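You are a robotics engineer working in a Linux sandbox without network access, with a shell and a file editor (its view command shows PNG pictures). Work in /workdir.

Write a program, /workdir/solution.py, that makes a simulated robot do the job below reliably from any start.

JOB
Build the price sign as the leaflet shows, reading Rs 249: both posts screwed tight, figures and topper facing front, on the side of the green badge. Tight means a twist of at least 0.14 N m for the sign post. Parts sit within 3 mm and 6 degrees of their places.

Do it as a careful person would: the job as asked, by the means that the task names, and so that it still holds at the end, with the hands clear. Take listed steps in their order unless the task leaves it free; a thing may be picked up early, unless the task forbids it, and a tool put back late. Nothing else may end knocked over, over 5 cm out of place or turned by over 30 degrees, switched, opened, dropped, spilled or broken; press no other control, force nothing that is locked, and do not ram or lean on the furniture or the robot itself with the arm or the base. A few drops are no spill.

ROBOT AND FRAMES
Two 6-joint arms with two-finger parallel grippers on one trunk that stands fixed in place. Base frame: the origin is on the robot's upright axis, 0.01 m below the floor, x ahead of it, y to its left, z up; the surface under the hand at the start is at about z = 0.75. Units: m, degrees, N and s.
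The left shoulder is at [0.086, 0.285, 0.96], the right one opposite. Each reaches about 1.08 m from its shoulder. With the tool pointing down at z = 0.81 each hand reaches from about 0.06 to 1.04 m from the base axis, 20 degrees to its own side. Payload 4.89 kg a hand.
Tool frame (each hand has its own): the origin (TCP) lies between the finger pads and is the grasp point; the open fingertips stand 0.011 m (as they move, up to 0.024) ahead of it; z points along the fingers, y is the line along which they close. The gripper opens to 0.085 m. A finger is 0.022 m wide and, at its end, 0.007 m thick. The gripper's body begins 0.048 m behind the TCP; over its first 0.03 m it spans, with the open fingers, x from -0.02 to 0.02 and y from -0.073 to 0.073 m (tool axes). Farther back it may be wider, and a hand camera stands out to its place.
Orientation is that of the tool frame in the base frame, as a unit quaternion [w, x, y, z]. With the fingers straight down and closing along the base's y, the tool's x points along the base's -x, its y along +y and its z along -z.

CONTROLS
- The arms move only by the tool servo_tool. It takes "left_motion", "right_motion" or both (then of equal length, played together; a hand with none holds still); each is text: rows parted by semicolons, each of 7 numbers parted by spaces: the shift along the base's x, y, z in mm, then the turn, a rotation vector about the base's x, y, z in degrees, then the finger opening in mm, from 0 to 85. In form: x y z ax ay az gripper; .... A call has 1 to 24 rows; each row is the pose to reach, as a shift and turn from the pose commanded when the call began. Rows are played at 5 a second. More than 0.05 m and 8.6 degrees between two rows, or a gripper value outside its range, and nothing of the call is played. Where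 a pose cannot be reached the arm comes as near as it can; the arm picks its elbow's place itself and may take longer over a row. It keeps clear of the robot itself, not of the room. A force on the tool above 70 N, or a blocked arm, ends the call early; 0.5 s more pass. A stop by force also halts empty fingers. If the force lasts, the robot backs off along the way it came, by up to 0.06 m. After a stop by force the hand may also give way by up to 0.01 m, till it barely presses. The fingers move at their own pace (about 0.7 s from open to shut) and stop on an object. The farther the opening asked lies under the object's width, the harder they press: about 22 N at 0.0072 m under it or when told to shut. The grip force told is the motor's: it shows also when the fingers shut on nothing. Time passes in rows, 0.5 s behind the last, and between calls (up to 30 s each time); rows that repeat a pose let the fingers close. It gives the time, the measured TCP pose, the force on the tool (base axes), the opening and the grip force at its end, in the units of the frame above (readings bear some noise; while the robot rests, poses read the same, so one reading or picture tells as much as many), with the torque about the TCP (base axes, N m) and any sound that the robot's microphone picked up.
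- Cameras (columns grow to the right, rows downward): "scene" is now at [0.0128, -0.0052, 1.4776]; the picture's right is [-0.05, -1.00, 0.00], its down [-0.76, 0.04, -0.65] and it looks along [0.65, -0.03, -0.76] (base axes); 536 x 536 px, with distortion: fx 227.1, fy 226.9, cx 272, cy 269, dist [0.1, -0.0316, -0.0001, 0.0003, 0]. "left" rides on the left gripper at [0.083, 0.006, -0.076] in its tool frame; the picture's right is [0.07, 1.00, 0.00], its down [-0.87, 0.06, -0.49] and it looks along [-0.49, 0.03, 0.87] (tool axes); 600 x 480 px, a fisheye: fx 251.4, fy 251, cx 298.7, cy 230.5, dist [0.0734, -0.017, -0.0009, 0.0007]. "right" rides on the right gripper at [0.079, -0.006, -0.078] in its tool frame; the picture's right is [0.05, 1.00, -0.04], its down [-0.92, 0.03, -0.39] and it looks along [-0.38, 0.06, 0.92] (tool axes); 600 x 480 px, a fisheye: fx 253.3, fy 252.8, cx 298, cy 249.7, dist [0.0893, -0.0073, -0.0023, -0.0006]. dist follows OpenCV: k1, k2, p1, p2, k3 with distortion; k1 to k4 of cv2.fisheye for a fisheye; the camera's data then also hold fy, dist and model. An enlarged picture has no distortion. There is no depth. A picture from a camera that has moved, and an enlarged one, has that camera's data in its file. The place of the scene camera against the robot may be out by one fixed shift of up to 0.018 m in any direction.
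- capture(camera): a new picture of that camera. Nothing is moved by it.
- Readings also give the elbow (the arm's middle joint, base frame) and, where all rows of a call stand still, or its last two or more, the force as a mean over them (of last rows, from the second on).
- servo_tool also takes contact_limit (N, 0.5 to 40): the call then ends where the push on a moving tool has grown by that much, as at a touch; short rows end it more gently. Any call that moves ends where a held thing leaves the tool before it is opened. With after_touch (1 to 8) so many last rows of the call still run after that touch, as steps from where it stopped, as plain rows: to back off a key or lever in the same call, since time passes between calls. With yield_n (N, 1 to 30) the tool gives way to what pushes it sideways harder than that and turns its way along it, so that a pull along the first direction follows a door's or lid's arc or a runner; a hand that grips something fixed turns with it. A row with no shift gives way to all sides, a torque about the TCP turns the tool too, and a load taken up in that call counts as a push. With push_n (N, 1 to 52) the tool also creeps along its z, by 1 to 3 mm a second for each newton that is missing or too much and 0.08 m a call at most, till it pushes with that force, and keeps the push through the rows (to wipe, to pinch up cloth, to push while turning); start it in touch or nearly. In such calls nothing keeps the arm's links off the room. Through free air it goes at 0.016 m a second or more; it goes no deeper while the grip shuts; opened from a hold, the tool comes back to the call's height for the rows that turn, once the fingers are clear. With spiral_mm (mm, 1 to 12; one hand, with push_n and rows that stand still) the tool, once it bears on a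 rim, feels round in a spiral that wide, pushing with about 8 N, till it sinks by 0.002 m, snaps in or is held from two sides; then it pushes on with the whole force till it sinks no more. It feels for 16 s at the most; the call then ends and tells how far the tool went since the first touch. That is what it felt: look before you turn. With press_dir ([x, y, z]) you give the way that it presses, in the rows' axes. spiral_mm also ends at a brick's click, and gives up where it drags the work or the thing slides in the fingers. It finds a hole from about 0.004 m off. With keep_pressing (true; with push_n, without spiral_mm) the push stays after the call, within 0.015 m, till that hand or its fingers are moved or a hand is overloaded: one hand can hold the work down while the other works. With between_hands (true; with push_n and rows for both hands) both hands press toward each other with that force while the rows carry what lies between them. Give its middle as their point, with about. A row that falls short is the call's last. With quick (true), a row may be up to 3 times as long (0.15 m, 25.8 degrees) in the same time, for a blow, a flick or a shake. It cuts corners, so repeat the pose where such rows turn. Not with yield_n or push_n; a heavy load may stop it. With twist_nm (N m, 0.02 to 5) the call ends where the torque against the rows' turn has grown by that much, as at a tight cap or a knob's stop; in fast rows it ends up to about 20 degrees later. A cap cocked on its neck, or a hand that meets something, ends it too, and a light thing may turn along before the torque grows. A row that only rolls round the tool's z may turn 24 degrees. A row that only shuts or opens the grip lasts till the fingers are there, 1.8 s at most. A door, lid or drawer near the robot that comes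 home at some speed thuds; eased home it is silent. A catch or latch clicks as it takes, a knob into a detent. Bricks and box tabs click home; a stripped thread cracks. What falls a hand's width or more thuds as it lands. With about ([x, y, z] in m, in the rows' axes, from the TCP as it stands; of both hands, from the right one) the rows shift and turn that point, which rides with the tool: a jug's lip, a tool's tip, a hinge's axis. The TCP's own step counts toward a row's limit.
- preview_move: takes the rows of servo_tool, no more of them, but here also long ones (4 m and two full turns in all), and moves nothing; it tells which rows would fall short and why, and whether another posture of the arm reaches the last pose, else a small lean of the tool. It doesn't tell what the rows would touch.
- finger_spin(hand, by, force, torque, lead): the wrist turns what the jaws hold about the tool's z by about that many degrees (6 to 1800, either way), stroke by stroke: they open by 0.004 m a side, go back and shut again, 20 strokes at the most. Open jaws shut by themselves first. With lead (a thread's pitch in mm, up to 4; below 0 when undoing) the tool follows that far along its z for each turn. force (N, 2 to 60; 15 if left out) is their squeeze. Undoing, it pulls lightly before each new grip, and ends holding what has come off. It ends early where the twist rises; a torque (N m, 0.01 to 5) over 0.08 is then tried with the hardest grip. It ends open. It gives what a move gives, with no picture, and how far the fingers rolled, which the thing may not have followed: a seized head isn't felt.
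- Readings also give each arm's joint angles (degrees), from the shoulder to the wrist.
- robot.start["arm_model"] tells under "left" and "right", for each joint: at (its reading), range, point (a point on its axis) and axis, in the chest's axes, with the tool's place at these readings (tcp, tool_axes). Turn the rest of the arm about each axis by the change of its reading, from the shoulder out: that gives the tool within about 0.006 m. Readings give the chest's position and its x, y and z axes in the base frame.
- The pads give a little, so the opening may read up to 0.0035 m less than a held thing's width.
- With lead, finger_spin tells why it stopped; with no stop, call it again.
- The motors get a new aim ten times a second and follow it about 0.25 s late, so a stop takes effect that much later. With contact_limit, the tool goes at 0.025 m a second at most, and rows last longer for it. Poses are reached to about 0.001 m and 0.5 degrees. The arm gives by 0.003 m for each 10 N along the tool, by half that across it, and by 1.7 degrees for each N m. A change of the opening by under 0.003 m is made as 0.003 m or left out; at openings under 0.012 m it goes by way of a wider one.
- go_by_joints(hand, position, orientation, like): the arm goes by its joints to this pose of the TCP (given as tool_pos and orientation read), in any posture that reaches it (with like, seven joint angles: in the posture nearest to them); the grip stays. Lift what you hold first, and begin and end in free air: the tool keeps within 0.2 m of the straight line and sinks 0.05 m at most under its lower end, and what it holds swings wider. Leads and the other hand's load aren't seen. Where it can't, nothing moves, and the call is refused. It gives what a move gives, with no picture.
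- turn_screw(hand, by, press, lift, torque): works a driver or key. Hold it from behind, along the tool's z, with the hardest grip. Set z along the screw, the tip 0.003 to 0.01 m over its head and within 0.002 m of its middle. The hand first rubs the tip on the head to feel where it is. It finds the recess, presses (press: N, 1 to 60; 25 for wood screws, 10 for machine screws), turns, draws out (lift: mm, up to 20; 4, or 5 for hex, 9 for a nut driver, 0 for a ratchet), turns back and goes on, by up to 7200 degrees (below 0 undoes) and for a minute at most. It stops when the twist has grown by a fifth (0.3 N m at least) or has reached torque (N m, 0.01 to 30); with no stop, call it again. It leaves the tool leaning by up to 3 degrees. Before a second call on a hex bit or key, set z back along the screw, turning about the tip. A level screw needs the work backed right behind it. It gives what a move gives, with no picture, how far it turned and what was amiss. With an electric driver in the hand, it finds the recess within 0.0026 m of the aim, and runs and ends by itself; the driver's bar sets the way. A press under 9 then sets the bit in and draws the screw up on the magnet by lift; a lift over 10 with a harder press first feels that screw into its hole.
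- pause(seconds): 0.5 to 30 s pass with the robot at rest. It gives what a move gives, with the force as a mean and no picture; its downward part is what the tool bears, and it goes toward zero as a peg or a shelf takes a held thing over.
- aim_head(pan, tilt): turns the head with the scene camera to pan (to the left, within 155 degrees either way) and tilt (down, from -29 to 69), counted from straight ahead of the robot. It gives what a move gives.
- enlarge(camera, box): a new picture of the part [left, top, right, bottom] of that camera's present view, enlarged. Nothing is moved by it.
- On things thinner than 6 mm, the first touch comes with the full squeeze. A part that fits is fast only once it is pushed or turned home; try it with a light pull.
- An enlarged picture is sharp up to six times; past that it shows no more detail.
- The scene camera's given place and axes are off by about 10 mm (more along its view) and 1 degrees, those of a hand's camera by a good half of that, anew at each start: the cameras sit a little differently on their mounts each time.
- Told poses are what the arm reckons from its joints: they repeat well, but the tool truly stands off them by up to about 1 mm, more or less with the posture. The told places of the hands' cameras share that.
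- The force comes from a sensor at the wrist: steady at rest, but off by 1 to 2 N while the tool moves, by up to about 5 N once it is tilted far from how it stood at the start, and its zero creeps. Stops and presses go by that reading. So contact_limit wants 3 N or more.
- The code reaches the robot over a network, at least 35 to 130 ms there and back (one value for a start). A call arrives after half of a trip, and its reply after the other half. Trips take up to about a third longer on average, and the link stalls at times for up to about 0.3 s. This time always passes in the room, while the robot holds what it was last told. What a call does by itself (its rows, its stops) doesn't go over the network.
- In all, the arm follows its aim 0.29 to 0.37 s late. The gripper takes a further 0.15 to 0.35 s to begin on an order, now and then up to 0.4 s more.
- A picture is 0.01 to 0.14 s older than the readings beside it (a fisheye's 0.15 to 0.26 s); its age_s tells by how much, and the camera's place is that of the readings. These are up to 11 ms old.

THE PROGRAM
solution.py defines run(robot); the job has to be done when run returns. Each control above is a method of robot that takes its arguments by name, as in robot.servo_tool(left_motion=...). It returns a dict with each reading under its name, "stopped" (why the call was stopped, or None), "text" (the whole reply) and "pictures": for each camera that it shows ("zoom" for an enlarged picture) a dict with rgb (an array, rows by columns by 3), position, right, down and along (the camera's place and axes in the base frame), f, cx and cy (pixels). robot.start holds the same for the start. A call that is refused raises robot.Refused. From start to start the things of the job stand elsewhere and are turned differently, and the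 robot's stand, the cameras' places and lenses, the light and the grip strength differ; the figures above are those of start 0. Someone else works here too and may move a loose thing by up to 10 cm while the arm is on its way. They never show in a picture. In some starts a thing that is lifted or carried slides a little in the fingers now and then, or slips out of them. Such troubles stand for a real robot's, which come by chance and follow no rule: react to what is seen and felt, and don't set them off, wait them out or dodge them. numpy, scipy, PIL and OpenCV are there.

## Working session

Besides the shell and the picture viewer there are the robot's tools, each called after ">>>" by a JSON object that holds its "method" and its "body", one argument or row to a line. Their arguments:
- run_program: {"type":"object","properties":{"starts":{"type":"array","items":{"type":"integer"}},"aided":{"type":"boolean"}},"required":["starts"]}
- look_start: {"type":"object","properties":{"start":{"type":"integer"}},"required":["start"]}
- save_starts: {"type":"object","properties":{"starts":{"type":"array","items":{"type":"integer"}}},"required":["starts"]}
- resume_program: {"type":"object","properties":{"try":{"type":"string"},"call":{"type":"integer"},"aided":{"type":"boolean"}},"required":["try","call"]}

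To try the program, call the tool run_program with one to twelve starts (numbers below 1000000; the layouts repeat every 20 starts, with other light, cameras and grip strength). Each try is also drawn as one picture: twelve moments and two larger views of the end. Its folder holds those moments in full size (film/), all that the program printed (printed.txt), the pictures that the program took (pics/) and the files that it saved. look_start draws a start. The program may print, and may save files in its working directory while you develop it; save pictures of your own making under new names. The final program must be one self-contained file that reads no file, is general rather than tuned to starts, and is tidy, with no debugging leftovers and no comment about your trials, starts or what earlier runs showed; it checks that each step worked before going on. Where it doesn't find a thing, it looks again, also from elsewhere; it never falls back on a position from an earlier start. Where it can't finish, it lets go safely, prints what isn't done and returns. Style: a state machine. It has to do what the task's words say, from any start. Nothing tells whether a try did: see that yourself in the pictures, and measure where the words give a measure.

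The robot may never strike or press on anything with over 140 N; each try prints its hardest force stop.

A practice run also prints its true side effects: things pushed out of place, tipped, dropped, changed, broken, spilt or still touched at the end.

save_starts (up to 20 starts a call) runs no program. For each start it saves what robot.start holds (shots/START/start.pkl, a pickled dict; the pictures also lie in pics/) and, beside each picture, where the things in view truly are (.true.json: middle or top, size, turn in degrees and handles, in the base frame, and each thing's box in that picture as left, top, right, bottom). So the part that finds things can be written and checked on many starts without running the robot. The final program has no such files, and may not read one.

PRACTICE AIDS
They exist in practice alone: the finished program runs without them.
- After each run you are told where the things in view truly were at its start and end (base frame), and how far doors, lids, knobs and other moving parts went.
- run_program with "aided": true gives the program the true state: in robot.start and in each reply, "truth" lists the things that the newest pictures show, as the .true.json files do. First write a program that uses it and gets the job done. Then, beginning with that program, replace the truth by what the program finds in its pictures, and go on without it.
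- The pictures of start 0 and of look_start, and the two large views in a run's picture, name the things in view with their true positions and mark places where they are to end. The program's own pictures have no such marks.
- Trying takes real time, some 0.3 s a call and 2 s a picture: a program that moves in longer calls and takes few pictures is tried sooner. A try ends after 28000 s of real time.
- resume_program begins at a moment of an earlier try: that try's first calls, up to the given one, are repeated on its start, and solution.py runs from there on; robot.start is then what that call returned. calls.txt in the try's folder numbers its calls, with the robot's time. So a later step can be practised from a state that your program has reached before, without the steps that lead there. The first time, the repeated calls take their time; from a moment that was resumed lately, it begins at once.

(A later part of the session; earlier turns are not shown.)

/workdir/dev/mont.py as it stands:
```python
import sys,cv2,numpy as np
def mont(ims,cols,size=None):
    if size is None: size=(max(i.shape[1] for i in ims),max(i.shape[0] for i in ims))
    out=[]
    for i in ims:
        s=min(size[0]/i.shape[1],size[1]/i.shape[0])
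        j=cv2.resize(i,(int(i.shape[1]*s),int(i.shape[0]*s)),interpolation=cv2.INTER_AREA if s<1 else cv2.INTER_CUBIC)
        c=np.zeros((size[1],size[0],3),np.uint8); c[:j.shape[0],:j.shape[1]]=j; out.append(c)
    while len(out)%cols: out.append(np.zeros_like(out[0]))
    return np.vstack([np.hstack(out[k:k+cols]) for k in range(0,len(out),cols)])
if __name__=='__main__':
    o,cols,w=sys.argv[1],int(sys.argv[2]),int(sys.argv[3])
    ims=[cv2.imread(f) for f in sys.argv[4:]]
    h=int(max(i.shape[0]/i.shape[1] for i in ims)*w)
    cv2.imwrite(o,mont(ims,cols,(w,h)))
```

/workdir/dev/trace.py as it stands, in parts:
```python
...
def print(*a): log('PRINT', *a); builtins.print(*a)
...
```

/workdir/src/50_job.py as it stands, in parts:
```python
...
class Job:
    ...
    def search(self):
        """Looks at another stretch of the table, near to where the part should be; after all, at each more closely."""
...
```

```bash
cd /workdir && cat src/40_arm.py src/47_hands.py
```

```text
# ----------------------------------------------------------------------------
# The arms. Poses are given in the job frame: its origin lies under the foot's
# middle, x runs along the price, y away from the badge and z up.
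# ----------------------------------------------------------------------------

class Setback(Exception):
    """A step did not work out."""


def from_above(at, side, tilt=0.0):
    """The tool pointing down with its camera at the bearing side; tilt leans it over to that side."""
    return shift(at) @ turn(side * Z) @ turn(tilt * Y) @ pose_from(0 * Z, -Z, X)


class Arm:
    ROW_MM, ROW_DEGREES, ROLL_DEGREES, MOST_ROWS = 45.0, 8.3, 23.0, 24
    TOUCH_N, PRESS_N, PULL_N = 4.5, 9.0, 18.0

    def __init__(self, robot, name, readings):
        self.robot, self.name, self.readings = robot, name, readings
        self.side = -1 if name == "left" else 1
        self.outward = 90 - 90 * self.side
        self.load, self.in_hand = None, np.eye(4)
        self.job = np.eye(4)
        self.mount_error = np.eye(4)
        self.commanded = self.told
        self.opening = 85.0
        self.lens = robot.capture(camera=name)["pictures"][name]
        self.told_mount = inverse(self.told) @ camera_pose(self.lens)
        model = robot.start["arm_model"][name]
        points, axes = 1000 * np.array(model["point"]), np.array(model["axis"])
        self.shoulder = points[0] + 1000 * np.array(robot.start["chest position"])
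        self.sideways = (points[5] - points[0]) @ axes[1]
        links = [np.linalg.norm(np.cross(points[b] - points[a], axes[1])) for a, b in ((1, 3), (3, 4))]
        self.most_stretch = sum(links) - 8
        self.wrist_link = abs((points[6] - points[5]) @ axes[5])
        self.hand_length = abs((1000 * np.array(model["tcp"]) - points[5]) @ axes[6])
        self.roll_limit = model["range"][6][1] - 5

    # Readings.

    def follow_load(self):
        """Moves the held thing along with the hand, as long as it is between the fingers."""
        if self.load:
            self.load.pose = self.pose @ self.in_hand
            if self.width < 1.5:
                kind, self.load = self.load.kind, None
                raise Setback(f"the {kind} slipped out of the fingers")

    def hold(self, thing):
        """Notes that the thing, as it is now, rides with the hand."""
        self.load, self.in_hand = thing, inverse(self.pose) @ thing.pose

    @property
    def told(self):
        w, *xyz = self.readings[self.name + "_orientation"]
        pose = shift(1000 * np.array(self.readings[self.name + "_tool_pos"]))
        pose[:3, :3] = Rotation.from_quat([*xyz, w]).as_matrix()
        return pose

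    @property
    def pose(self):
        return inverse(self.job) @ self.told

    @property
    def aim(self):
        return inverse(self.job) @ self.commanded

    @property
    def mount(self):
        return self.told_mount @ self.mount_error

    @property
    def width(self):
        return 1000 * self.readings[self.name + "_width"]

    @property
    def twist(self):
        return self.readings[self.name + "_ft_torque"][2]

    @property
    def gripper(self):
        return self.gripper_at(self.pose, self.width)

    def gripper_at(self, pose, opening):
        return Thing("gripper", gripper_shape(round(opening), tuple(place(self.mount))), pose)

    # Kinematics.

    def wrist(self, pose):
        """The arm's stretch, the wrist's sideways bend, and the tool's pose with the last joint at zero."""
        told = self.job @ pose
        pointing = told[:3, 2]
        span = place(told) - self.hand_length * pointing - self.shoulder
        plane = np.arctan2(span[1], span[0]) - np.arcsin(np.clip(self.sideways / np.hypot(*span[:2]), -1, 1))
        normal = np.array([-np.sin(plane), np.cos(plane), 0])
        outward = unit(np.cross(pointing, normal))
        stretch = np.linalg.norm(span - self.wrist_link * outward - self.sideways * normal)
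        bend = np.degrees(np.arcsin(abs(pointing @ normal)))
        return stretch, bend, inverse(self.job) @ pose_from(place(told), pointing, -outward)

    def roll_of(self, pose):
        return heading(inverse(self.wrist(pose)[2]) @ pose)

    def rolled(self, pose, roll):
        return self.wrist(pose)[2] @ turn(roll * Z)

    def overreach(self, pose):
        """By how much the pose is too far for the arm; infinite if its joints forbid the pose."""
        stretch, bend, _ = self.wrist(pose)
        allowed = stretch > 170 and bend < 65 and abs(self.roll_of(pose)) < self.roll_limit
        return max(0.0, stretch - self.most_stretch) if allowed else np.inf

    def reaches(self, *poses):
        return not any(self.overreach(pose) for pose in poses)

    def within_reach(self, pose):
        """The pose, leant back towards the shoulder by as little as brings it into reach."""
        axis = unit(np.cross(pose[:3, 2], place(pose) - apply(inverse(self.job), self.shoulder)))
        for _ in range(60):
            if self.wrist(pose)[0] <= self.most_stretch:
                break
            pose = nudged(pose, np.r_[0 * Z, 0.5 * axis])
        return pose

    def line(self, start, goal, step):
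        """Rows along a straight line, turning the way that the last joint allows."""
        rolls = self.roll_of(start), self.roll_of(goal)
        needed = max(distance(place(start), place(goal)) / step, angle_between(start, goal) / self.ROW_DEGREES)
        while needed < 200:
            rows, count = [], int(needed + 0.999)
            for share in np.linspace(0, 1, count + 1)[1:]:
                between = (1 - share) * start + share * goal
                between[:3, 2] = unit(between[:3, 2])
                rows.append(self.within_reach(self.rolled(between, np.interp(share, (0, 1), rolls))))
            widest = max(map(angle_between, [start] + rows, rows), default=0.0)
            if widest <= self.ROW_DEGREES:
                return rows
            needed = max(count + 1, count * widest / self.ROW_DEGREES)
        raise Setback(f"the {self.name} arm has no smooth way to its goal")

    def path(self, goals, step):
        stops = [self.aim, *map(self.within_reach, goals)]
        return [row for start, goal in zip(stops, stops[1:]) for row in self.line(start, goal, step)]

    # Moves.

    def play(self, rows, **options):
        """Plays poses as rows. Returns why the robot stopped early, or None."""
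        for first in range(0, len(rows), self.MOST_ROWS):
            poses = [self.job @ row for row in rows[first:first + self.MOST_ROWS]]
            numbers = [(*(place(pose) - place(self.commanded)), *rotation_between(self.commanded, pose),
                        self.opening) for pose in poses]
            text = "; ".join(" ".join(f"{value:.3f}" for value in row) for row in numbers)
            self.readings.update(self.robot.servo_tool(**{self.name + "_motion": text}, **options))
            self.commanded, stopped = poses[-1], self.readings["stopped"]
            if stopped or "push_n" in options or not self.is_at(self.aim, 2.5, 1.5):
                self.commanded = self.told
            self.follow_load()
            if stopped or len(rows) > first + self.MOST_ROWS and not self.is_at(rows[first + len(poses) - 1], 2.5, 1.5):
                return stopped or "it fell short"
        return None

    def is_at(self, goal, mm, degrees):
        return is_near(self.pose, goal, mm, degrees)

    def move(self, *goals, step=ROW_MM, roughly=False):
        """Moves through free air from pose to pose."""
        stopped = self.play(self.path(goals, step))
        if stopped or not (roughly or self.is_at(self.within_reach(goals[-1]), 5, 3)):
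            self.rest()
            raise Setback(f"the {self.name} hand did not get there ({stopped or 'out of reach'})")

    def feel(self, *goals, step=5.0, force=TOUCH_N):
        """Moves gently from pose to pose; True if it was stopped by a touch before the end."""
        touched = self.play(self.path(goals, step), contact_limit=force)
        return bool(touched) and not self.is_at(self.within_reach(goals[-1]), 2.5, 3)

    def feel_for_ground(self, width):
        """Sets the open fingertips so that they will skim the ground as they shut to the width."""
        advance = fingertip(width) - fingertip(self.opening)
        self.feel(self.aim @ shift((advance + 6) * Z), step=1.5)
        self.play([self.aim @ shift(-max(advance, 1.1) * Z)])

    def press(self, direction, **options):
        """Pushes firmly for three seconds, and follows as far as the push takes the tool."""
        self.play([self.aim] * 15, push_n=self.PRESS_N, press_dir=(self.job[:3, :3] @ direction).tolist(), **options)

    def roll(self, degrees, step=ROLL_DEGREES, lead=0.0, **options):
        """Turns clockwise about the tool's axis, advancing by lead a turn. Returns why it stopped, or None."""
        calls = int(np.ceil(abs(degrees) / 165))
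        for _ in range(calls):
            count = int(np.ceil(abs(degrees) / calls / step))
            angles = degrees / calls * np.arange(1, count + 1) / count
            stopped = self.play([self.aim @ turn(angle * Z) @ shift(lead * angle / 360 * Z) for angle in angles],
                                **options)
            if stopped:
                return stopped
        return None

    def grip(self, opening):
        self.opening = float(np.clip(opening, 0, 85))
        self.play([self.aim])

    def let_go(self, back):
        """Opens just enough, draws back along the fingers, and then opens wide."""
        self.load = None
        self.grip(self.opening or self.width + 12)
        self.move(self.aim @ shift(-back * Z), step=15, roughly=True)
        self.grip(85)

    def rest(self):
        self.readings.update(self.robot.pause(seconds=0.5))
        self.follow_load()

    def look(self, points, blockers=()):
        """An enlarged picture of the points; the arm has to be at rest."""
        box = zoom_box(self.lens, self.pose @ self.mount, points)
        picture = self.robot.enlarge(camera=self.name, box=box)["pictures"]["zoom"]
        pose = inverse(self.job) @ camera_pose(picture) @ self.mount_error
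        return View(picture, pose, [self.gripper, *blockers])

    def viewpoint(self, eye, side, tilt=0.0):
        """A tool pose in reach that brings the camera to the eye, or as near as may be."""
        pose = from_above(eye, side, tilt) @ shift(-place(self.mount))
        homeward = unit((apply(inverse(self.job), self.shoulder) - eye) * (1, 1, 0))
        for _ in range(30):
            pose = self.rolled(pose, np.clip(self.roll_of(pose), 2 - self.roll_limit, self.roll_limit - 2))
            if self.reaches(pose):
                break
            pose = shift((10 if self.wrist(pose)[0] > self.most_stretch / 2 else -10) * homeward) @ pose
        return pose


class Hands:
    """Both arms over the scene: how they get about, and how they look at it."""

    TABLE_Z = 750.0
    LOOSE_TOP = FOOT_TOP + TOPPER_TOP
    FARTHEST_EYE = np.array([500.0, 190.0, np.inf])
    NEAREST_EYE = 280.0
    MOST_SLIDE = 25.0

    def __init__(self, robot):
        readings = dict(robot.start)
        self.robot = robot
        self.arms = [Arm(robot, name, readings) for name in ("left", "right")]
        self.scene = Scene(1.0, np.eye(4))

    def other(self, arm):
        return self.arms[arm is self.arms[0]]

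    def nearest_first(self, point):
        """The arms that can work at the point without coming near the other one's parking place."""
        arms = [arm for arm in self.arms if arm.side * point[0] > -250]
        return sorted(arms, key=lambda arm: -arm.side * point[0])

    # Getting about.

    def travel(self, arm, goal, roughly=False):
        """Up, across above everything on the way, and down to the goal."""
        if arm.is_at(goal, 3, 2):
            return
        ends = (arm.aim, goal)
        way = [arm.aim, *arm.path([goal], 20)]
        top, hang = self.LOOSE_TOP, 35.0
        if self.scene.foot.clearance([place(pose) * (1, 1, 0) for pose in way]).min() < (200 if arm.load else 135):
            top, hang = max(top, *(thing.top for thing in self.scene.sign)), 75.0
        if arm.load:
            hang = self.MOST_SLIDE + max(pose[2, 3] - arm.load.twin_at(pose @ arm.in_hand).bottom for pose in way)
        arm.move(*(shift(max(0.0, top + hang + 22 - end[2, 3]) * Z) @ end for end in ends), goal, roughly=roughly)

    def go_to_view(self, arm, eye, side, tilt=0.0):
        """Takes the camera to the eye, or as near as keeps it off the room and the robot's body."""
        eye = np.minimum(eye, self.FARTHEST_EYE)
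        eye += max(0.0, self.NEAREST_EYE - apply(arm.job, eye)[0]) * arm.job[0, :3]
        pose = arm.viewpoint(eye, side, tilt)
        while self.scene.room_for(arm.gripper_at(pose, 85)) < 15:
            pose = shift(10 * Z) @ pose
        self.travel(arm, pose, roughly=True)

    def park(self, arm):
        self.go_to_view(arm, np.array([400.0 * arm.side, -260, 330]), -90)

    def watch(self, arm, point, attempt=0):
        """Puts the arm's camera before the point, on the robot's side; somewhere else for each attempt."""
        swing, height = ((22, 135), (50, 135), (35, 190))[attempt % 3]
        side = -90 + swing * arm.side
        self.go_to_view(arm, point + apply(turn(side * Z), (265, 0, height)), side, 50)

    # Looking.

    def view_from(self, arm, eye, side, tilt, points):
        self.go_to_view(arm, np.array(eye, float), side, tilt)
        arm.rest()
        return arm.look(points, [self.other(arm).gripper])

    def views_of(self, arm, points):
        """The points as this hand and as the other hand see them."""
        arm.rest()
        return [one.look(block_round(points, 20), [self.other(one).gripper]) for one in (arm, self.other(arm))]

    def head_view(self, x, y):
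        lens = self.robot.capture(camera="scene")["pictures"]["scene"]
        box = zoom_box(lens, camera_pose(lens), block((x, y, self.TABLE_Z), (220, 250, 0)))
        picture = self.robot.enlarge(camera="scene", box=box)["pictures"]["zoom"]
        return View(picture, camera_pose(picture))

    def overviews(self):
        """Views of the table in the base frame: from the head, again with the hands aside, then from each hand."""
        yield self.head_view(700, 0)
        for arm in self.arms:
            arm.job = np.eye(4)
            arm.move(shift(max(0.0, self.TABLE_Z + 300 - arm.aim[2, 3]) * Z) @ arm.aim,
                     from_above((450, -400 * arm.side, self.TABLE_Z + 300), 180), roughly=True)
        for spot in ((700, 0), (450, 0), (650, 300), (650, -300)):
            yield self.head_view(*spot)
        for arm in self.arms:
            aside, spot = arm.aim, np.array([680, -100 * arm.side, self.TABLE_Z])
            arm.move(from_above(spot + 300 * Z, 180), roughly=True)
            arm.rest()
            view = arm.look(block(spot, (220, 220, 0)))
            arm.move(aside, roughly=True)
            yield view

    def calibrate(self, arm):
        """Ties the arm and its camera to the foot. Returns the kit's scale."""
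        s, facing, views, corners = arm.side, self.scene.foot.pose, [], []
        self.park(self.other(arm))
        for *eye, side, tilt in ((150 * s, -30, 210, arm.outward, 25), (50 * s, -10, 210, arm.outward, 0),
                                 (100 * s, -50, 220, -90, 0), (0, -170, 170, -90, 35), (0, -60, 330, -90, 0),
                                 (0, 30, 220, -90, 0), (-100 * s, -50, 220, -90, 0),
                                 (-50 * s, -10, 210, 180 - arm.outward, 0)):
            view = self.view_from(arm, eye, side, tilt, block(FOOT_TOP * Z, (112, 55, 0)))
            seen = [pixels for foot, pixels in find_badge(view, FOOT_TOP) if is_near(foot, facing, 90, 60)]
            if seen:
                views.append(view)
                corners.append(seen[0])
        if len(views) < 5:
            raise Setback(f"the {arm.name} camera does not see the badge")
        foot, mount_error, scale, support = calibrate(views, corners, arm.job @ facing)
        if support < 0.8:
            raise Setback(f"the {arm.name} camera's views of the foot do not agree")
        arm.job, arm.mount_error = foot @ inverse(facing), mount_error
        return scale

    def follow_sign(self, arm):
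        """Looks at the badge from where the arm is. If the sign has moved, notes where to, and returns True."""
        foot, scale = self.scene.foot, self.scene.scale
        arm.rest()
        view = arm.look(block_round(foot.corners, 70), [self.other(arm).gripper])
        for pose, _ in find_badge(view, scale * BADGE_TOP):
            seen = foot.twin_at(pose @ shift((1 - scale) * BADGE.mean(0)))
            if (is_near(seen.pose, foot.pose, 130, 90)
                    and settle(seen, [view], (2.5, 2.5, 0, 0, 0, 3), self.scene.but(foot), restarts=6).support > 0.55):
                moved = np.abs(seen.corners - foot.corners).max() > 4
                if moved:
                    self.scene.move_sign(seen.pose)
                return moved
        return False

    def find_leaflet(self):
        arm = self.arms[-1]
        self.park(self.other(arm))
        behind = block((0, BOARD_BACK + 80, 0), (400, 90, 0))
        self.scene.bystanders = find_leaflet(self.view_from(arm, (0, 20, 380), -90, 0, behind))

    def survey(self, spot, fallen=False, closely=False, hint=None):
        """Looks down at the work surface round the spot from three sides; closely, also aslant from four."""
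        centre = np.array([*spot[:2], 30.0])
        arm, patch = self.nearest_first(centre)[0], block(centre, (145, 145, 0))
        over_the_sign = self.scene.foot.clearance([centre])[0] < 100
        height = max(255, over_the_sign * (150 + max(thing.top for thing in self.scene.sign)))
        stands = [(90 - 75 * arm.side, 90, height, 0), (-90, 90, height, 0), (90 + 75 * arm.side, 90, height, 0)]
        stands += [(90 + swing * arm.side, 190, height - 50, 20) for swing in (45, 140, 220, 315) if closely]
        self.park(self.other(arm))
        views = [self.view_from(arm, centre + apply(turn(side * Z), (away, 0, up)), side, tilt, patch)
                 for side, away, up, tilt in stands]
        self.scene.update(views, centre, fallen, hint)

    def confirms(self, arm, thing):
        """Looks at the thing from where the arm is, and notes its exact place. False if it is not there."""
        arm.rest()
        views, others = [arm.look(block_round(thing.corners, 15))], self.scene.but(thing)
        if settle(thing, views, (1.5, 1.5, 0.3, 0.2, 0.2, 2), others, restarts=3).support < 0.6:
            settle(thing, views, (1.5, 1.5, 0.3, 3, 3, 3), others, restarts=8)
        return thing.support > 0.5

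    def read(self, thing):
        """Looks at the printed side of a tile or topper that stands on an edge, until it can be read."""
        arm = self.nearest_first(thing.middle)[0]
        for swing in (0, 30, -30, 180, 0):
            if thing.label or abs(thing.pose[2, 1]) > 0.4:
                return
            self.park(self.other(arm))
            side = bearing(-thing.pose[:3, 1]) + swing
            unread = [other for other in self.scene.unread() if distance(other.middle, thing.middle) < 130]
            eye = thing.middle + apply(turn(side * Z), (105, 0, 167))
            view = self.view_from(arm, eye, side, 0, np.vstack([other.corners for other in unread]))
            for other in unread:
                self.scene.read(other, [view])

    def show_load(self, arm):
        """Turns the held part's front, unless it faces the palm, towards the other hand's camera."""
        spot = place(self.scene.foot.pose) + (0, -170, 220)
        front = -arm.in_hand[:3, 1]
        outward = inverse(pose_from(0 * Z, front if front[2] > -0.3 else -front, X + Y + Z))
        poses = [(pose_from(spot, apply(turn(side * Z) @ turn(dip * Y), X), Z) @ turn(spin * Z) @ outward, side)
                 for side in (90 + 70 * arm.side, 90 + 100 * arm.side)
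                 for dip, spin in itertools.product((0, 20, 40), range(0, 360, 30))]
        poses = [(pose, side) for pose, side in poses if arm.reaches(pose)]
        if not poses:
            raise Setback(f"the {arm.name} hand cannot show what it holds")
        pose, side = min(poses, key=lambda shown: slant(shown[0]) + angle_between(arm.aim, shown[0]) / 50)
        self.travel(arm, pose)
        self.go_to_view(self.other(arm), spot + apply(turn(side * Z), (270, 0, 0)), side, 50)
```

```bash
cd /workdir && cat dev/showfit.py dev/views.py dev/off.py dev/trace.py; python dev/brief.py 024_start501 | head -120
```

```text
"""showfit.py RUN n1 n2 ... : montage of recorded views with the last fit drawn"""
exec(open('/workdir/dev/off.py').read())
run='/workdir/runs/'+sys.argv[1]; D=data(run); ims=[]
for n in map(int,sys.argv[2:]):
    v=loadv(run,D['views'][n-1]); things=[]; sc=1
    for e in D['events']:
        if e[0]=='state': sc=e[4]['scale']
        elif e[0]=='fit' and n in dict(e[1]):
            v.pose=dict(e[1])[n]; things=[Thing(k,kit_shapes(sc)[k],p) for k,p,_,_ in e[2]]
    im=cv2.resize(draw(v,things),(480,480)); cv2.putText(im,str(n),(5,20),0,.6,(0,0,255),2); ims.append(im)
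c=min(len(ims),3 if len(ims)!=4 else 2)
while len(ims)%c: ims.append(0*ims[0])
cv2.imwrite('/workdir/view/fit.png',np.vstack([np.hstack(ims[i:i+c]) for i in range(0,len(ims),c)]))
"""views.py cols size RUN:n,n,n ... -> view/v.png"""
exec(open('/workdir/dev/off.py').read())
cols,size=int(sys.argv[1]),int(sys.argv[2]); ims=[]
for a in sys.argv[3:]:
    r,ns=a.split(':'); Zs=zooms('/workdir/runs/'+r)
    for n in ns.split(','):
        im=cv2.resize(cv2.imread(Zs[int(n)-1]),(size,size),interpolation=cv2.INTER_AREA); cv2.putText(im,r[-3:]+':'+n,(5,18),0,.55,(0,0,255),2); ims.append(im)
while len(ims)%cols: ims.append(0*ims[0])
cv2.imwrite('/workdir/view/v.png',np.vstack([np.hstack(ims[i:i+cols]) for i in range(0,len(ims),cols)]))
"""offline helpers: exec the src files and load recorded views"""
import glob,pickle,sys,time,os,json
for _f in sorted(glob.glob('/workdir/src/*.py')): exec(compile(open(_f).read(),_f,'exec'))
sys.path.insert(0,'/workdir/dev')
from mont import mont
np.set_printoptions(precision=2, suppress=True, linewidth=200)
def zooms(run): return sorted(glob.glob(run+'/pics/*zoom.png'),key=lambda f:int(os.path.basename(f).split('_')[0]))
def loadv(run,d):
    rgb=cv2.imread(zooms(run)[d['number']-1])[:,:,::-1]
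    v=View(dict(d['meta'],rgb=rgb),d['pose'],[Thing('g',Shape(b),p) for b,p in d['blockers']]); v.raw=rgb
    return v
def data(run): return pickle.load(open(run+'/data.pkl','rb'))
def draw(v,things,k=1,col=(0,255,0)):
    im=cv2.resize(np.ascontiguousarray(v.raw[:,:,::-1]),None,fx=k,fy=k,interpolation=cv2.INTER_CUBIC)
    for t in things:
        b=inverse(t.pose); p=apply(t.pose,t.shape.outline(apply(b,v.eye),b[:3,2])[0])
        if not len(p): continue
        p=p[v.shows(p,[o for o in things if o is not t])]
        for q in (v.project(p)+0.5)*k-0.5: cv2.circle(im,(int(round(q[0])),int(round(q[1]))),0 if k<2 else 1,col,-1)
    return im
def crop(v,things,focus,size=330,pad=12):
    p=v.project(focus.corners); c=(p.min(0)+p.max(0))/2; h=np.ptp(p,axis=0).max()/2+pad; k=size/(2*h)
    M=np.array([[k,0,size/2-k*c[0]],[0,k,size/2-k*c[1]]])
    im=cv2.warpAffine(np.ascontiguousarray(v.raw[:,:,::-1]),M,(size,size),flags=cv2.INTER_CUBIC)
    e=Edges(v,v.pose,focus.shape,focus.pose,0.7,[o for o in things if o is not focus])
    if len(e.points):
        for q,ok in zip(v.project(apply(focus.pose,e.points))@M[:,:2].T+M[:,2],e.close): cv2.circle(im,(int(round(q[0])),int(round(q[1]))),1,(0,255,0) if ok else (0,0,255),-1)
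    return im
class FakeRobot:
    class Refused(Exception): pass
    def __init__(self,start): self.start=pickle.load(open(f'/workdir/shots/{start%20}/start.pkl','rb'))
    def capture(self,camera): return self.start
def job_at(run,pred):
    """the Job as it stood at the first state event for which pred(name, steps left, event) holds"""
    run='/workdir/runs/'+run; D=data(run); j=Job(FakeRobot(int(run.split('start')[1])))
    e=next(e for e in D['events'] if e[0]=='state' and pred(e[1],e[4]['steps'],e)); s=e[4]
    sc=j.hands.scene=Scene(s['scale'],np.eye(4)); sc.fixtures=s['fixtures']; j.steps=[Step(*x) for x in s['order']] if 'order' in s else STEPS[len(STEPS)-s['steps']:]
    def th(k,p,l,su): t=Thing(k,sc.shapes[k],p); t.label,t.support=l,su; return t
    sc.sign=[th(*t) for t in s['sign']]; sc.foot=sc.sign[0]; sc.loose=[th(*t) for t in s['loose']]
    for a,(jb,m) in zip(j.hands.arms,s['arms']): a.job,a.mount_error=jb,m
    if 'by' in s: sc.bystanders=[Thing('leaflet',Shape(b,colour='light'),p) for b,p in s['by']]
    else: v=loadv(run,D['views'][0]); v.pose=inverse(j.hands.arms[0].job)@v.pose; sc.bystanders=find_leaflet(v)
    j.view=lambda n: loadv(run,D['views'][n-1])
    return j


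# ---- development logging ----
import builtins, pickle, time, traceback
_f = open('out.txt', 'w'); _R = {}; _DUMP = {'views': [], 'events': []}
np.set_printoptions(precision=2, suppress=True, linewidth=200, legacy='1.25')
def log(*a): builtins.print('%6.1f' % _R.get('time', 0), *a, file=_f, flush=True)
def print(*a): log('PRINT', *a); builtins.print(*a)
def six(p): return np.r_[place(p), rotation_between(np.eye(4), p)]
def _wrap(owner, name, after=None, before=None):
    old = getattr(owner, name) if owner else globals()[name]
    def new(*a, **k):
        b = before(*a, **k) if before else None
        r = old(*a, **k)
        if after: after(r, b, *a, **k)
        return r
    if owner: setattr(owner, name, new)
    else: globals()[name] = new
_n = [0]
def _v(r, b, self, picture, pose, blockers=()):
    _n[0] += 1; self.number = _n[0]
    _DUMP['views'].append(dict(number=_n[0], meta={k: v for k, v in picture.items() if k != 'rgb'}, pose=pose, blockers=[(x.shape.boxes, x.pose) for x in blockers]))
_wrap(View, '__init__', _v)
_T = {}
def _note(name, k, reply):
    _R.update(reply); t = reply['text']; st = reply['stopped'] or ''
    if st and 'as was asked' not in st and 'torque grew' not in st or 'ound' in t or 'reach' in t: log('   !', st[:100], '|', ' '.join(l[:160] for l in t.split('\n') if 'ound' in l or 'reach' in l or 'first touch' in l))
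    for x in reply.get('truth', []):
        c = 1000 * np.array(x['centre']); n = x['name']
        if 'post' not in n and n in _T and distance(c[:2], _T[n][:2]) > 8 and abs(c[2] - _T[n][2]) < 3: log('   TRUTH moved', n, _T[n], c)
        _T[n] = c
def _th(t): return (t.kind, t.pose.copy(), t.label, t.support)
def _save(): pickle.dump(_DUMP, open('data.pkl', 'wb'))
def _state(name):
    def before(self):
        log('==', name, self.steps[0].name if self.steps else '', self.arm.name, 'call', _calls[0], 'cpu %.0f' % time.process_time())
        _DUMP['events'].append(('state', name, _n[0], _calls[0], dict(scale=self.scene.scale, sign=[_th(t) for t in self.scene.sign], loose=[_th(t) for t in self.scene.loose], fixtures=self.scene.fixtures, arms=[(a.job, a.mount_error) for a in self.hands.arms], steps=len(self.steps), order=[tuple(s) for s in self.steps], by=[(t.shape.boxes, t.pose) for t in self.scene.bystanders])))
    return before
for _s in State:
    if _s is not State.END: _wrap(Job, _s.value, before=_state(_s.value))
_wrap(None, 'calibrate', lambda r, b, V, *a: log('  cal', len(V), place(r[0]), '%.2f' % heading(r[0]), six(r[1]), 'scale %.4f sup %.2f' % r[2:]))
_wrap(Scene, 'update', lambda r, b, self, V, c, w=None, h=None: log('  survey', [v.number for v in V], c[:2], w, '; '.join('%s%s %s h%.0f l%.0f %.2f' % (t.kind, '' if t.label is None else '=' + t.label, t.middle.round().astype(int), heading(t.pose), lean(t.pose), t.support) for t in self.loose)))
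_wrap(None, 'read_front', lambda r, b, t, V, o: r[0] and len(V) < 3 and log('   read', [v.number for v in V], t.middle.round(), '%.2f' % r[0], repr(r[1])))
_in = []
def _set(r, b, t, V, *a, **k):
    if len(V) < 3 and not _in:
        log('   settle', t.kind, [v.number for v in V], 'moved', six(inverse(b) @ t.pose), 'sup %.2f' % t.support); _DUMP['events'].append(('fit', [(v.number, v.pose) for v in V], [_th(t)], b))
_wrap(None, 'settle', _set, lambda t, *a, **k: t.pose.copy())
_wrap(None, 'settle_slid', lambda *a, **k: (_in.pop(), _set(*a, **k)), lambda t, *a, **k: (_in.append(1), t.pose.copy())[1])
def _tog(r, b, t, ax, sp, C, V, o):
    log('   together', six(inverse(b[0]) @ t.pose), 'sup %.2f' % t.support, 'carrier', six(inverse(b[1][0]) @ C[0].pose) if C else '', '%.2f' % r, 'cam', V[1].eye - b[2]); _DUMP['events'].append(('fit', [(v.number, v.pose) for v in V], [_th(x) for x in (t, *C)], b[0]))
_wrap(None, 'settle_together', _tog, lambda t, ax, sp, C, V, o: (t.pose.copy(), [c.pose.copy() for c in C], V[1].eye))
_wrap(None, 'find_leaflet', lambda r, b, v: log('  leaflet', v.number, [(place(t.pose), heading(t.pose), t.shape.boxes[0, 0]) for t in r]))
_wrap(Arm, 'feel_for_ground', lambda r, b, s, w: log('   ground', place(s.pose) - b, 'tips at %.1f' % (s.pose[2, 3] - fingertip(w))), lambda s, w: place(s.pose))
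_wrap(Job, 'note_turned', lambda r, b, s, fl: angle_between(fl, np.eye(4)) > 10 and log('   turned', np.diag(fl)))
_wrap(None, 'way_out', lambda r, b, a, s: len(r) > 1 and log('   way out', place(r[1]) - place(a.aim)))
_wrap(Job, 'plan_hand_over', lambda r, b, s: log('   meet', place(r[0]), r[0][:3, 2], 'take', place(r[1].pose), r[1].pose[:3, 2], r[1][1:]))
_wrap(Job, 'choose_among', lambda r, b, self, p: log('  choose', r, *((self.arm.name, self.part.middle, 'side %.0f lean %.0f' % (heading(self.part.pose @ self.grasp.pose), lean(self.part.pose @ self.grasp.pose)), place(self.grasp.pose), self.grasp[1:], 'room %.1f' % self.scene.room_for(self.arm.gripper_at(self.part.pose @ self.grasp.pose, self.grasp.opening), self.part)) if r else ())))
_wrap(Arm, 'grip', lambda r, b, self, o: o == 0 and log('   grip', self.name, 'w %.1f' % self.width, 'F', self.force, self.readings[self.name + '_grip_force']))
_wrap(Arm, 'roll', lambda r, b, self, d, **k: self.opening == 0 and log('   roll %.0f -> %.0f' % (d, self.roll_of(self.pose)), 'tw %.3f' % self.twist, 'F', self.force))
_J = []
def _off(self): return six(inverse(_J[0].seat()) @ self.load.pose) if self.load else ''
_wrap(Arm, 'feel', lambda r, b, self, *g, **k: (r or self.load) and log('   feel', self.name, r, 'left', place(g[-1]) - place(self.pose), 'off', _off(self)))
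_wrap(Arm, 'press', lambda r, b, self, d, **k: log('   press', k, 'F', self.force, 'off', _off(self)))
Arm.force = property(lambda self: np.array(self.readings[self.name + "_wrist_force"]) @ self.job[:3, :3])
_calls = [0]
class _Robot:
    def __init__(self, robot): self._r = robot; self.start = robot.start; self.Refused = robot.Refused
    def __getattr__(self, name):
        def call(**k):
            _calls[0] += 1
            r = getattr(self._r, name)(**k); _note(name, k, r)
            return r
        return call
def run(robot):
    try:
        _J.append(Job(_Robot(robot))); _J[0].run()
    except Exception:
        log(traceback.format_exc()); builtins.print(traceback.format_exc()[-600:])
    _save()
 86.7 survey 19+3 [225. 10.] new: ['tile=5 [236 20 33] h0 l0 0.74', 'tile [164 -65 33] h-0 l0 0.78', 'tile [308 -65 33] h0 l0 0.78', 'tile=Rs [165 2 33] h3 l0 0.96', 'tile=4 [217 -81 33] h165 l0 0.85', 'tile [300 35 33] h-172 l0 0
 107.6 survey 22+3 [-225. 10.] new: ['topper=offer [-209 109 43] h-180 l1 0.78', 'frame [-217 71 30] h6 l0 0.79', 'post [-154 -69 12] h117 l96 0.64', 'post [-219 -82 12] h-22 l96 0.51'] gone: []
 107.6 choose True left [-218.81 -81.55 11.71] side 68 lean 174 [ 0. 17.07 59.64] (15.905203329030044, 29.905203329030044, 3.0, True, False) room 5.0
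 107.6 == reach right post left call 76 cpu 31
 147.0 == hand_over right post left call 83 cpu 32
 173.5 == hand_over right post right call 96 cpu 33
 182.4 ! stopped in row 22 (right hand): the held thing left the tool; the commanded pose is now the measured |
 183.5 PRINT Setback in hand_over: the left hand did not get there (stopped in row 22 (right hand): the held thing left the tool; the commanded pose is now the measured one)
 185.6 PRINT Setback in recover: the post slipped out of the fingers
 192.6 == track_part right post right call 106 cpu 33
 235.0 survey 29+7 [ -32. -138.7] new: ['post [ 20 -158 -2] h-111 l96 0.61'] gone: ['post [-219 -82 12]']
 235.0 choose True right [ 19.64 -158.45 -1.61] side -21 lean 174 [ 0. 16.94 9.94] (25.647140368060946, 39.647140368060946, 0.0, True, False) room 9.1
 235.0 == reach right post right call 132 cpu 53
 273.6 == hand_over right post right call 140 cpu 53
 299.6 == align right post left call 152 cpu 54
 325.6 == check right post left call 168 cpu 56
 394.9 == check right post left call 208 cpu 57
 401.2 choose True left [-153.32 -69.39 10.54] side -152 lean 174 [ 0. 16.94 9.94] (25.647140368060946, 39.647140368060946, 0.0, True, False) room 7.2
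 401.2 == reach left post left call 214 cpu 59
 419.7 == hand_over left post left call 222 cpu 59
 422.1 ! stopped in row 9 (left hand): the held thing left the tool; the commanded pose is now the measured o |
 422.1 PRINT Setback in hand_over: the post slipped out of the fingers
 429.3 == track_part left post left call 228 cpu 59
 469.2 survey 52+7 [ -20.81 -123.34] new: ['post [ 102 -126 -2] h-94 l96 0.65'] gone: ['post [-153 -69 11]', 'post [ 20 -158 -2]']
 469.2 choose True right [ 102.37 -126.49 -1.84] side -3 lean 165 [ 5.29 19.74 9.94] (25.647140368060946, 39.647140368060946, 2.8000000000000003, False, False) room 5.1
 469.2 == reach left post right call 254 cpu 78
 507.1 == hand_over left post right call 262 cpu 78
 532.3 == align left post left call 274 cpu 79
 559.5 == check left post left call 290 cpu 82
 631.4 == check left post left call 332 cpu 83
 638.1 choose True left [-216.79 71.42 30.38] side -174 lean 180 [ 0. 0.3 68.84] (12.127717538385408, 28.2, 1.9, True, True) room 3.9
 638.1 == reach frame left call 338 cpu 86
 655.5 == align frame left call 346 cpu 86
 680.9 press {} F [ 1.3 -0.57 8.3 ] off [ 0.31 0.53 11.54 0.12 0.48 -0.32]
 701.0 ! stopped in row 15 (left hand): it sank and bears again, or is held from two sides; the commanded pos | the left tool went since the first touch: [0.002, -0.0058, -0.0054]
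 701.0 press {'spiral_mm': 2} F [-1.2 0.32 0.2 ] off [ 4.19 1.76 6.19 -0.47 1.93 -1.26]
 704.8 press {} F [-1.51 -0.92 8. ] off [ 4.28 1.96 5.98 -0.39 1.68 -1.26]
 709.4 == check frame left call 367 cpu 99
 745.2 PRINT Setback in check: the frame does not sit in its place
 774.4 == track_part frame left call 381 cpu 153
 810.8 survey 88+7 [2.79 1.94] new: ['frame [ 3 2 119] h-2 l6 0.65'] gone: ['frame [-217 71 30]', 'post [ 102 -126 -2]']
 810.8 choose True right [ 2.72 1.97 119.44] side -2 lean 174 [ 0. 0.3 49.95] (12.127717538385408, 28.2, 0.0, True, True) room 30.0
 810.8 == reach frame right call 406 cpu 209
 852.7 == align frame right call 413 cpu 209
 876.5 == check frame right call 427 cpu 217
 878.8 choose True right [165.41 2.49 33.39] side 3 lean 180 [ 0. 0. 69.89] (4.970376040321889, 21, 0.0, True, True) room 7.6
 878.8 == reach tile Rs right call 432 cpu 221
 898.3 == align tile Rs right call 440 cpu 222
 923.2 == check tile Rs right call 456 cpu 223
 941.0 choose True right [299.76 34.72 33.77] side -172 lean 180 [ 0. 0. 69.89] (4.970376040321889, 21, 0.0, True, True) room 30.0
 941.0 == reach tile 2 right call 468 cpu 225
 954.0 == align tile 2 right call 475 cpu 225
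 982.8 == check tile 2 right call 492 cpu 227
 986.6 choose True right [217.95 -80.45 33.03] side 165 lean 180 [ 0. 0. 69.89] (4.970376040321889, 21, 0.0, True, True) room 24.3
 986.6 == reach tile 4 right call 498 cpu 228
1007.4 == align tile 4 right call 507 cpu 228
1036.1 PRINT Setback in align: the tile 4 cannot be made out in the fingers
1052.6 == align tile 4 right call 522 cpu 252
1108.2 press {} F [ 1.37 -1.87 9.09] off [-0.12 0.1 31.8 0.15 -0.17 -0.26]
1138.2 press {'spiral_mm': 2} F [3.6 0.21 6.1 ] off [-12.75 0.09 35.43 -0.06 15.52 -1.23]
1142.0 press {} F [ 3.88 -1.61 8.29] off [-13.15 -0.04 35.43 -0.17 15.52 -0.26]
1146.8 == check tile 4 right call 546 cpu 301
1157.9 PRINT Setback in check: the tile 4 does not sit in its place
1165.3 == track_part tile 4 right call 560 cpu 310
1206.2 survey 146+7 [19.35 -0.89] new: ['tile=4 [ 19 -1 167] h-1 l22 0.86'] gone: ['tile=Rs [165 2 33]', 'tile=4 [218 -80 33]', 'tile [300 35 34]', 'frame [ 3 2 119]']
1206.2 choose True right [ 19.11 -0.93 166.9 ] side -1 lean 158 [ 6.96 0. 69.89] (4.970376040321889, 21, 0.4666666666666667, True, True) room 17.2
1206.2 == reach tile 4 right call 586 cpu 320
1227.2 == align tile 4 right call 593 cpu 320
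1249.3 == check tile 4 right call 608 cpu 322
1251.6 choose True right [164.41 -65.03 33.17] side -0 lean 180 [ 0. 0. 69.89] (4.970376040321889, 21, 0.0, True, True) room 30.0
1251.6 == reach tile 9 right call 613 cpu 323
1267.7 == align tile 9 right call 621 cpu 323
1293.0 == check tile 9 right call 637 cpu 325
1295.4 choose True left [-209.16 109.94 42.27] side -0 lean 179 [ 0. 0. 75.83] (7.952601664515022, 24, 0.0, True, True) room 30.0
1295.4 == reach topper left call 642 cpu 327
1315.6 == align topper left call 650 cpu 327
1341.0 press {} F [-0.78 1.17 8.11] off [ 0.26 -0.21 -1.02 0.1 0.06 0.07]
1346.5 == check topper left call 667 cpu 330
1350.6 == finish left call 673 cpu 331
1359.4 PRINT The sign is built.
```

```bash
cd /workdir && awk '$1>=1000 && $1<=1146' runs/024_start501/out.txt | cut -c1-220; python dev/showfit.py 024_start501 126 127 128 129 130 131 132 133 134
```

```text
1004.2 == pick tile 4 right call 505 cpu 228
1005.8    grip right w 4.8 F [ 1.2  -0.11 -1.  ] 34.1
1007.4    feel right False left [-0.07  0.23  0.09] off [194.55 -79.17 -81.58   0.2    0.98 165.11]
1007.4 == align tile 4 right call 507 cpu 228
1018.8    settle foot [125] moved [ 0.15  0.08  0.    0.    0.   -0.31] sup 0.89
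1020.0    settle tile [126, 127] moved [ -2.62  -0.07 -11.78   0.22  -4.12  -0.06] sup 0.49
1020.0    together [ 0.29  0.07  0.71  0.05  0.84 -0.05] sup 0.50 carrier [ 0.56 -0.17 -0.6  -0.19  0.06  0.18] 0.66 cam [0.67 0.37 0.67]
1035.0    feel right False left [ 0.42  0.34 -0.5 ] off [-0.35 -0.33 48.25 -0.02 -0.05 -0.24]
1036.1    settle tile [128, 129] moved [ -4.92   0.06 -16.65   0.14  -1.32  -0.  ] sup 0.51
1036.1    together [ 0.4   0.01  0.57 -0.01 -0.63 -0.01] sup 0.49 carrier [-0.73  0.1   0.01  0.18  0.04  0.02] 0.66 cam [0.83 0.42 0.6 ]
1036.1 PRINT Setback in align: the tile 4 cannot be made out in the fingers
1036.1 == recover tile 4 right call 519 cpu 252
1052.6 == align tile 4 right call 522 cpu 252
1056.9    settle foot [130] moved [-0.41  0.04  0.    0.    0.   -0.08] sup 1.00
1058.1    settle tile [131, 132] moved [ -6.62  -0.05 -19.    -0.02   5.32   0.02] sup 0.52
1058.1    together [ 0.18 -0.05  0.3  -0.04 -0.33  0.06] sup 0.50 carrier [ 0.09 -0.04 -0.13 -0.09 -0.09 -0.04] 0.70 cam [1.64 0.47 0.36]
1073.7    feel right False left [0.53 0.04 0.01] off [-0.39 -0.13 47.75 -0.06 -0.09 -0.01]
1074.8    settle tile [133, 134] moved [ -6.88  -0.28 -20.16   0.09  -0.52  -0.1 ] sup 0.51
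1074.8    together [ 0.44  0.09  0.64  0.09 -0.96 -0.15] sup 0.50 carrier [-0.43  0.02  0.09 -0.06 -0.02  0.  ] 0.72 cam [1.31 0.55 0.38]
1087.7    feel right False left [ 0.61 -0.12 -0.28] off [-0.52  0.3  48.03  0.09 -0.06 -0.29]
1088.8    settle tile [135, 136] moved [ -6.22  -0.45 -19.68   0.04  -1.66   0.04] sup 0.53
1088.8    together [ 0.36  0.08  0.57  0.1  -0.84 -0.11] sup 0.51 carrier [ 0.14 -0.03  0.05 -0.   -0.01 -0.01] 0.74 cam [1.42 0.49 0.48]
1088.8 == insert tile 4 right call 536 cpu 289
1104.5    feel right True left [  0.51   0.58 -34.42] off [ 0.2  -0.58 31.89 -0.1  -0.25 -0.26]
1108.2    press {} F [ 1.37 -1.87  9.09] off [-0.12  0.1  31.8   0.15 -0.17 -0.26]
1109.3    settle tile [137, 138] moved [-18.51  -0.59 -16.88  -0.37  12.92   0.02] sup 0.50
1109.3    together [ 0.17 -0.11  1.14 -0.14  0.17 -0.02] sup 0.50 carrier [ 0.17  0.34 -0.22 -0.05 -0.03 -0.03] 0.65 cam [1.28 0.52 0.59]
1138.2    press {'spiral_mm': 2} F [3.6  0.21 6.1 ] off [-12.75   0.09  35.43  -0.06  15.52  -1.23]
1142.0    press {} F [ 3.88 -1.61  8.29] off [-13.15  -0.04  35.43  -0.17  15.52  -0.26]
```

View /workdir/view/fit.png

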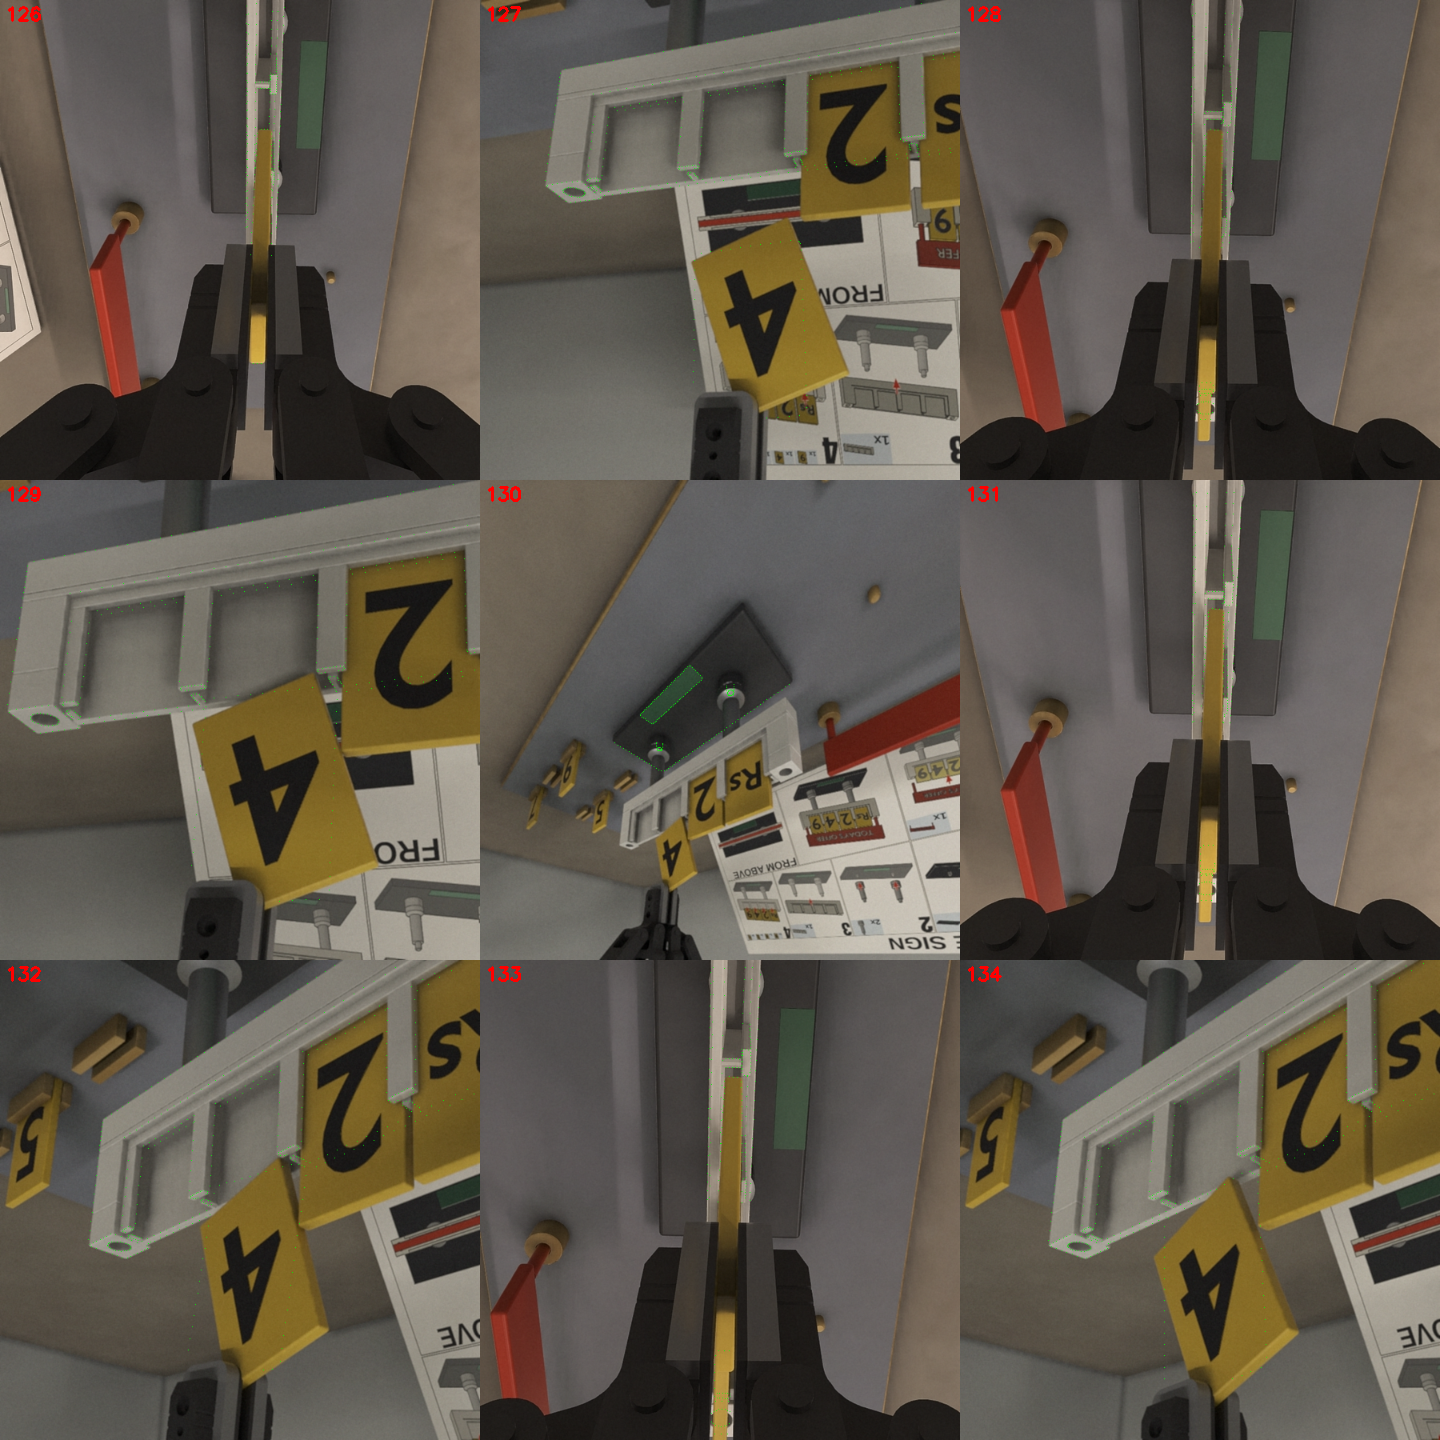

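```bash
cd /workdir && cat > /tmp/st.py <<'E'
import glob,re,collections,numpy as np
S=collections.defaultdict(list)
for f in glob.glob('/workdir/runs/02[0-4]_*/out.txt')+glob.glob('/workdir/runs/019_*/out.txt'):
    st=kind=None
    for l in open(f):
        if ' == ' in l: st=l.split()[2]
        m=re.search(r'settle (\w+) \[\d+, \d+\]',l)
        if m: kind=m[1]
        m=re.search(r'together .* sup ([\d.]+)',l)
        if m: S[kind,'check' if st=='check' else 'air' if st in('read','hand_over') else 'seat'].append((float(m[1]),f.split('/')[3],l.split()[0]))
for k in sorted(S):
    v=sorted(S[k]); print(k,len(v),np.percentile([x[0] for x in v],[5,25,50,75]).round(2),[(a,b[1:3]+'_'+b[9:],c) for a,b,c in v[:9] if a<.68])
E
python /tmp/st.py
```

```text
('frame', 'air') 6 [0.78 0.81 0.85 0.87] []
('frame', 'check') 42 [0.66 0.71 0.72 0.75] [(0.64, '20_300', '493.1'), (0.65, '19_212', '423.6'), (0.66, '20_300', '528.1')]
('frame', 'seat') 91 [0.46 0.6  0.65 0.67] [(0.42, '20_319', '622.3'), (0.44, '20_319', '702.7'), (0.44, '20_319', '743.0'), (0.44, '20_319', '863.7'), (0.45, '20_319', '823.4'), (0.46, '20_319', '904.1'), (0.47, '20_319', '783.5'), (0.48, '20_319', '662.8'), (0.53, '19_212', '397.9')]
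('post', 'air') 57 [0.47 0.84 0.87 0.9 ] [(0.44, '19_201', '506.4'), (0.45, '19_201', '374.0'), (0.47, '19_201', '187.5'), (0.47, '19_201', '234.1'), (0.47, '19_201', '420.5'), (0.47, '19_201', '465.4'), (0.48, '19_201', '280.7'), (0.48, '19_201', '327.4')]
('post', 'check') 188 [0.22 0.9  0.92 0.94] [(0.17, '21_401', '196.4'), (0.19, '21_401', '230.5'), (0.19, '21_412', '153.0'), (0.2, '20_304', '594.7'), (0.2, '21_413', '467.5'), (0.21, '21_400', '274.7'), (0.21, '21_400', '308.7'), (0.21, '21_412', '187.3'), (0.21, '21_413', '497.0')]
('post', 'seat') 174 [0.84 0.88 0.9  0.93] []
('tile', 'air') 37 [0.91 0.94 0.97 0.99] []
('tile', 'check') 155 [0.47 0.84 0.89 0.94] [(0.08, '21_400', '729.2'), (0.1, '21_400', '713.5'), (0.23, '20_306', '794.0'), (0.26, '21_408', '1273.0'), (0.3, '21_408', '1257.2'), (0.32, '21_405', '881.6'), (0.34, '21_405', '866.1'), (0.35, '20_306', '774.8'), (0.52, '20_314', '629.3')]
('tile', 'seat') 296 [0.87 0.94 0.97 0.99] [(0.3, '20_300', '976.3'), (0.34, '20_300', '1000.8'), (0.35, '20_300', '1024.2'), (0.35, '20_300', '903.5'), (0.36, '20_300', '927.2'), (0.37, '20_300', '952.3'), (0.39, '20_300', '1049.6'), (0.49, '24_501', '1036.1'), (0.5, '24_501', '1020.0')]
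('topper', 'air') 5 [0.89 0.94 0.95 0.98] []
('topper', 'check') 37 [0.87 0.92 0.96 0.97] []
('topper', 'seat') 79 [0.87 0.93 0.95 0.96] []
```

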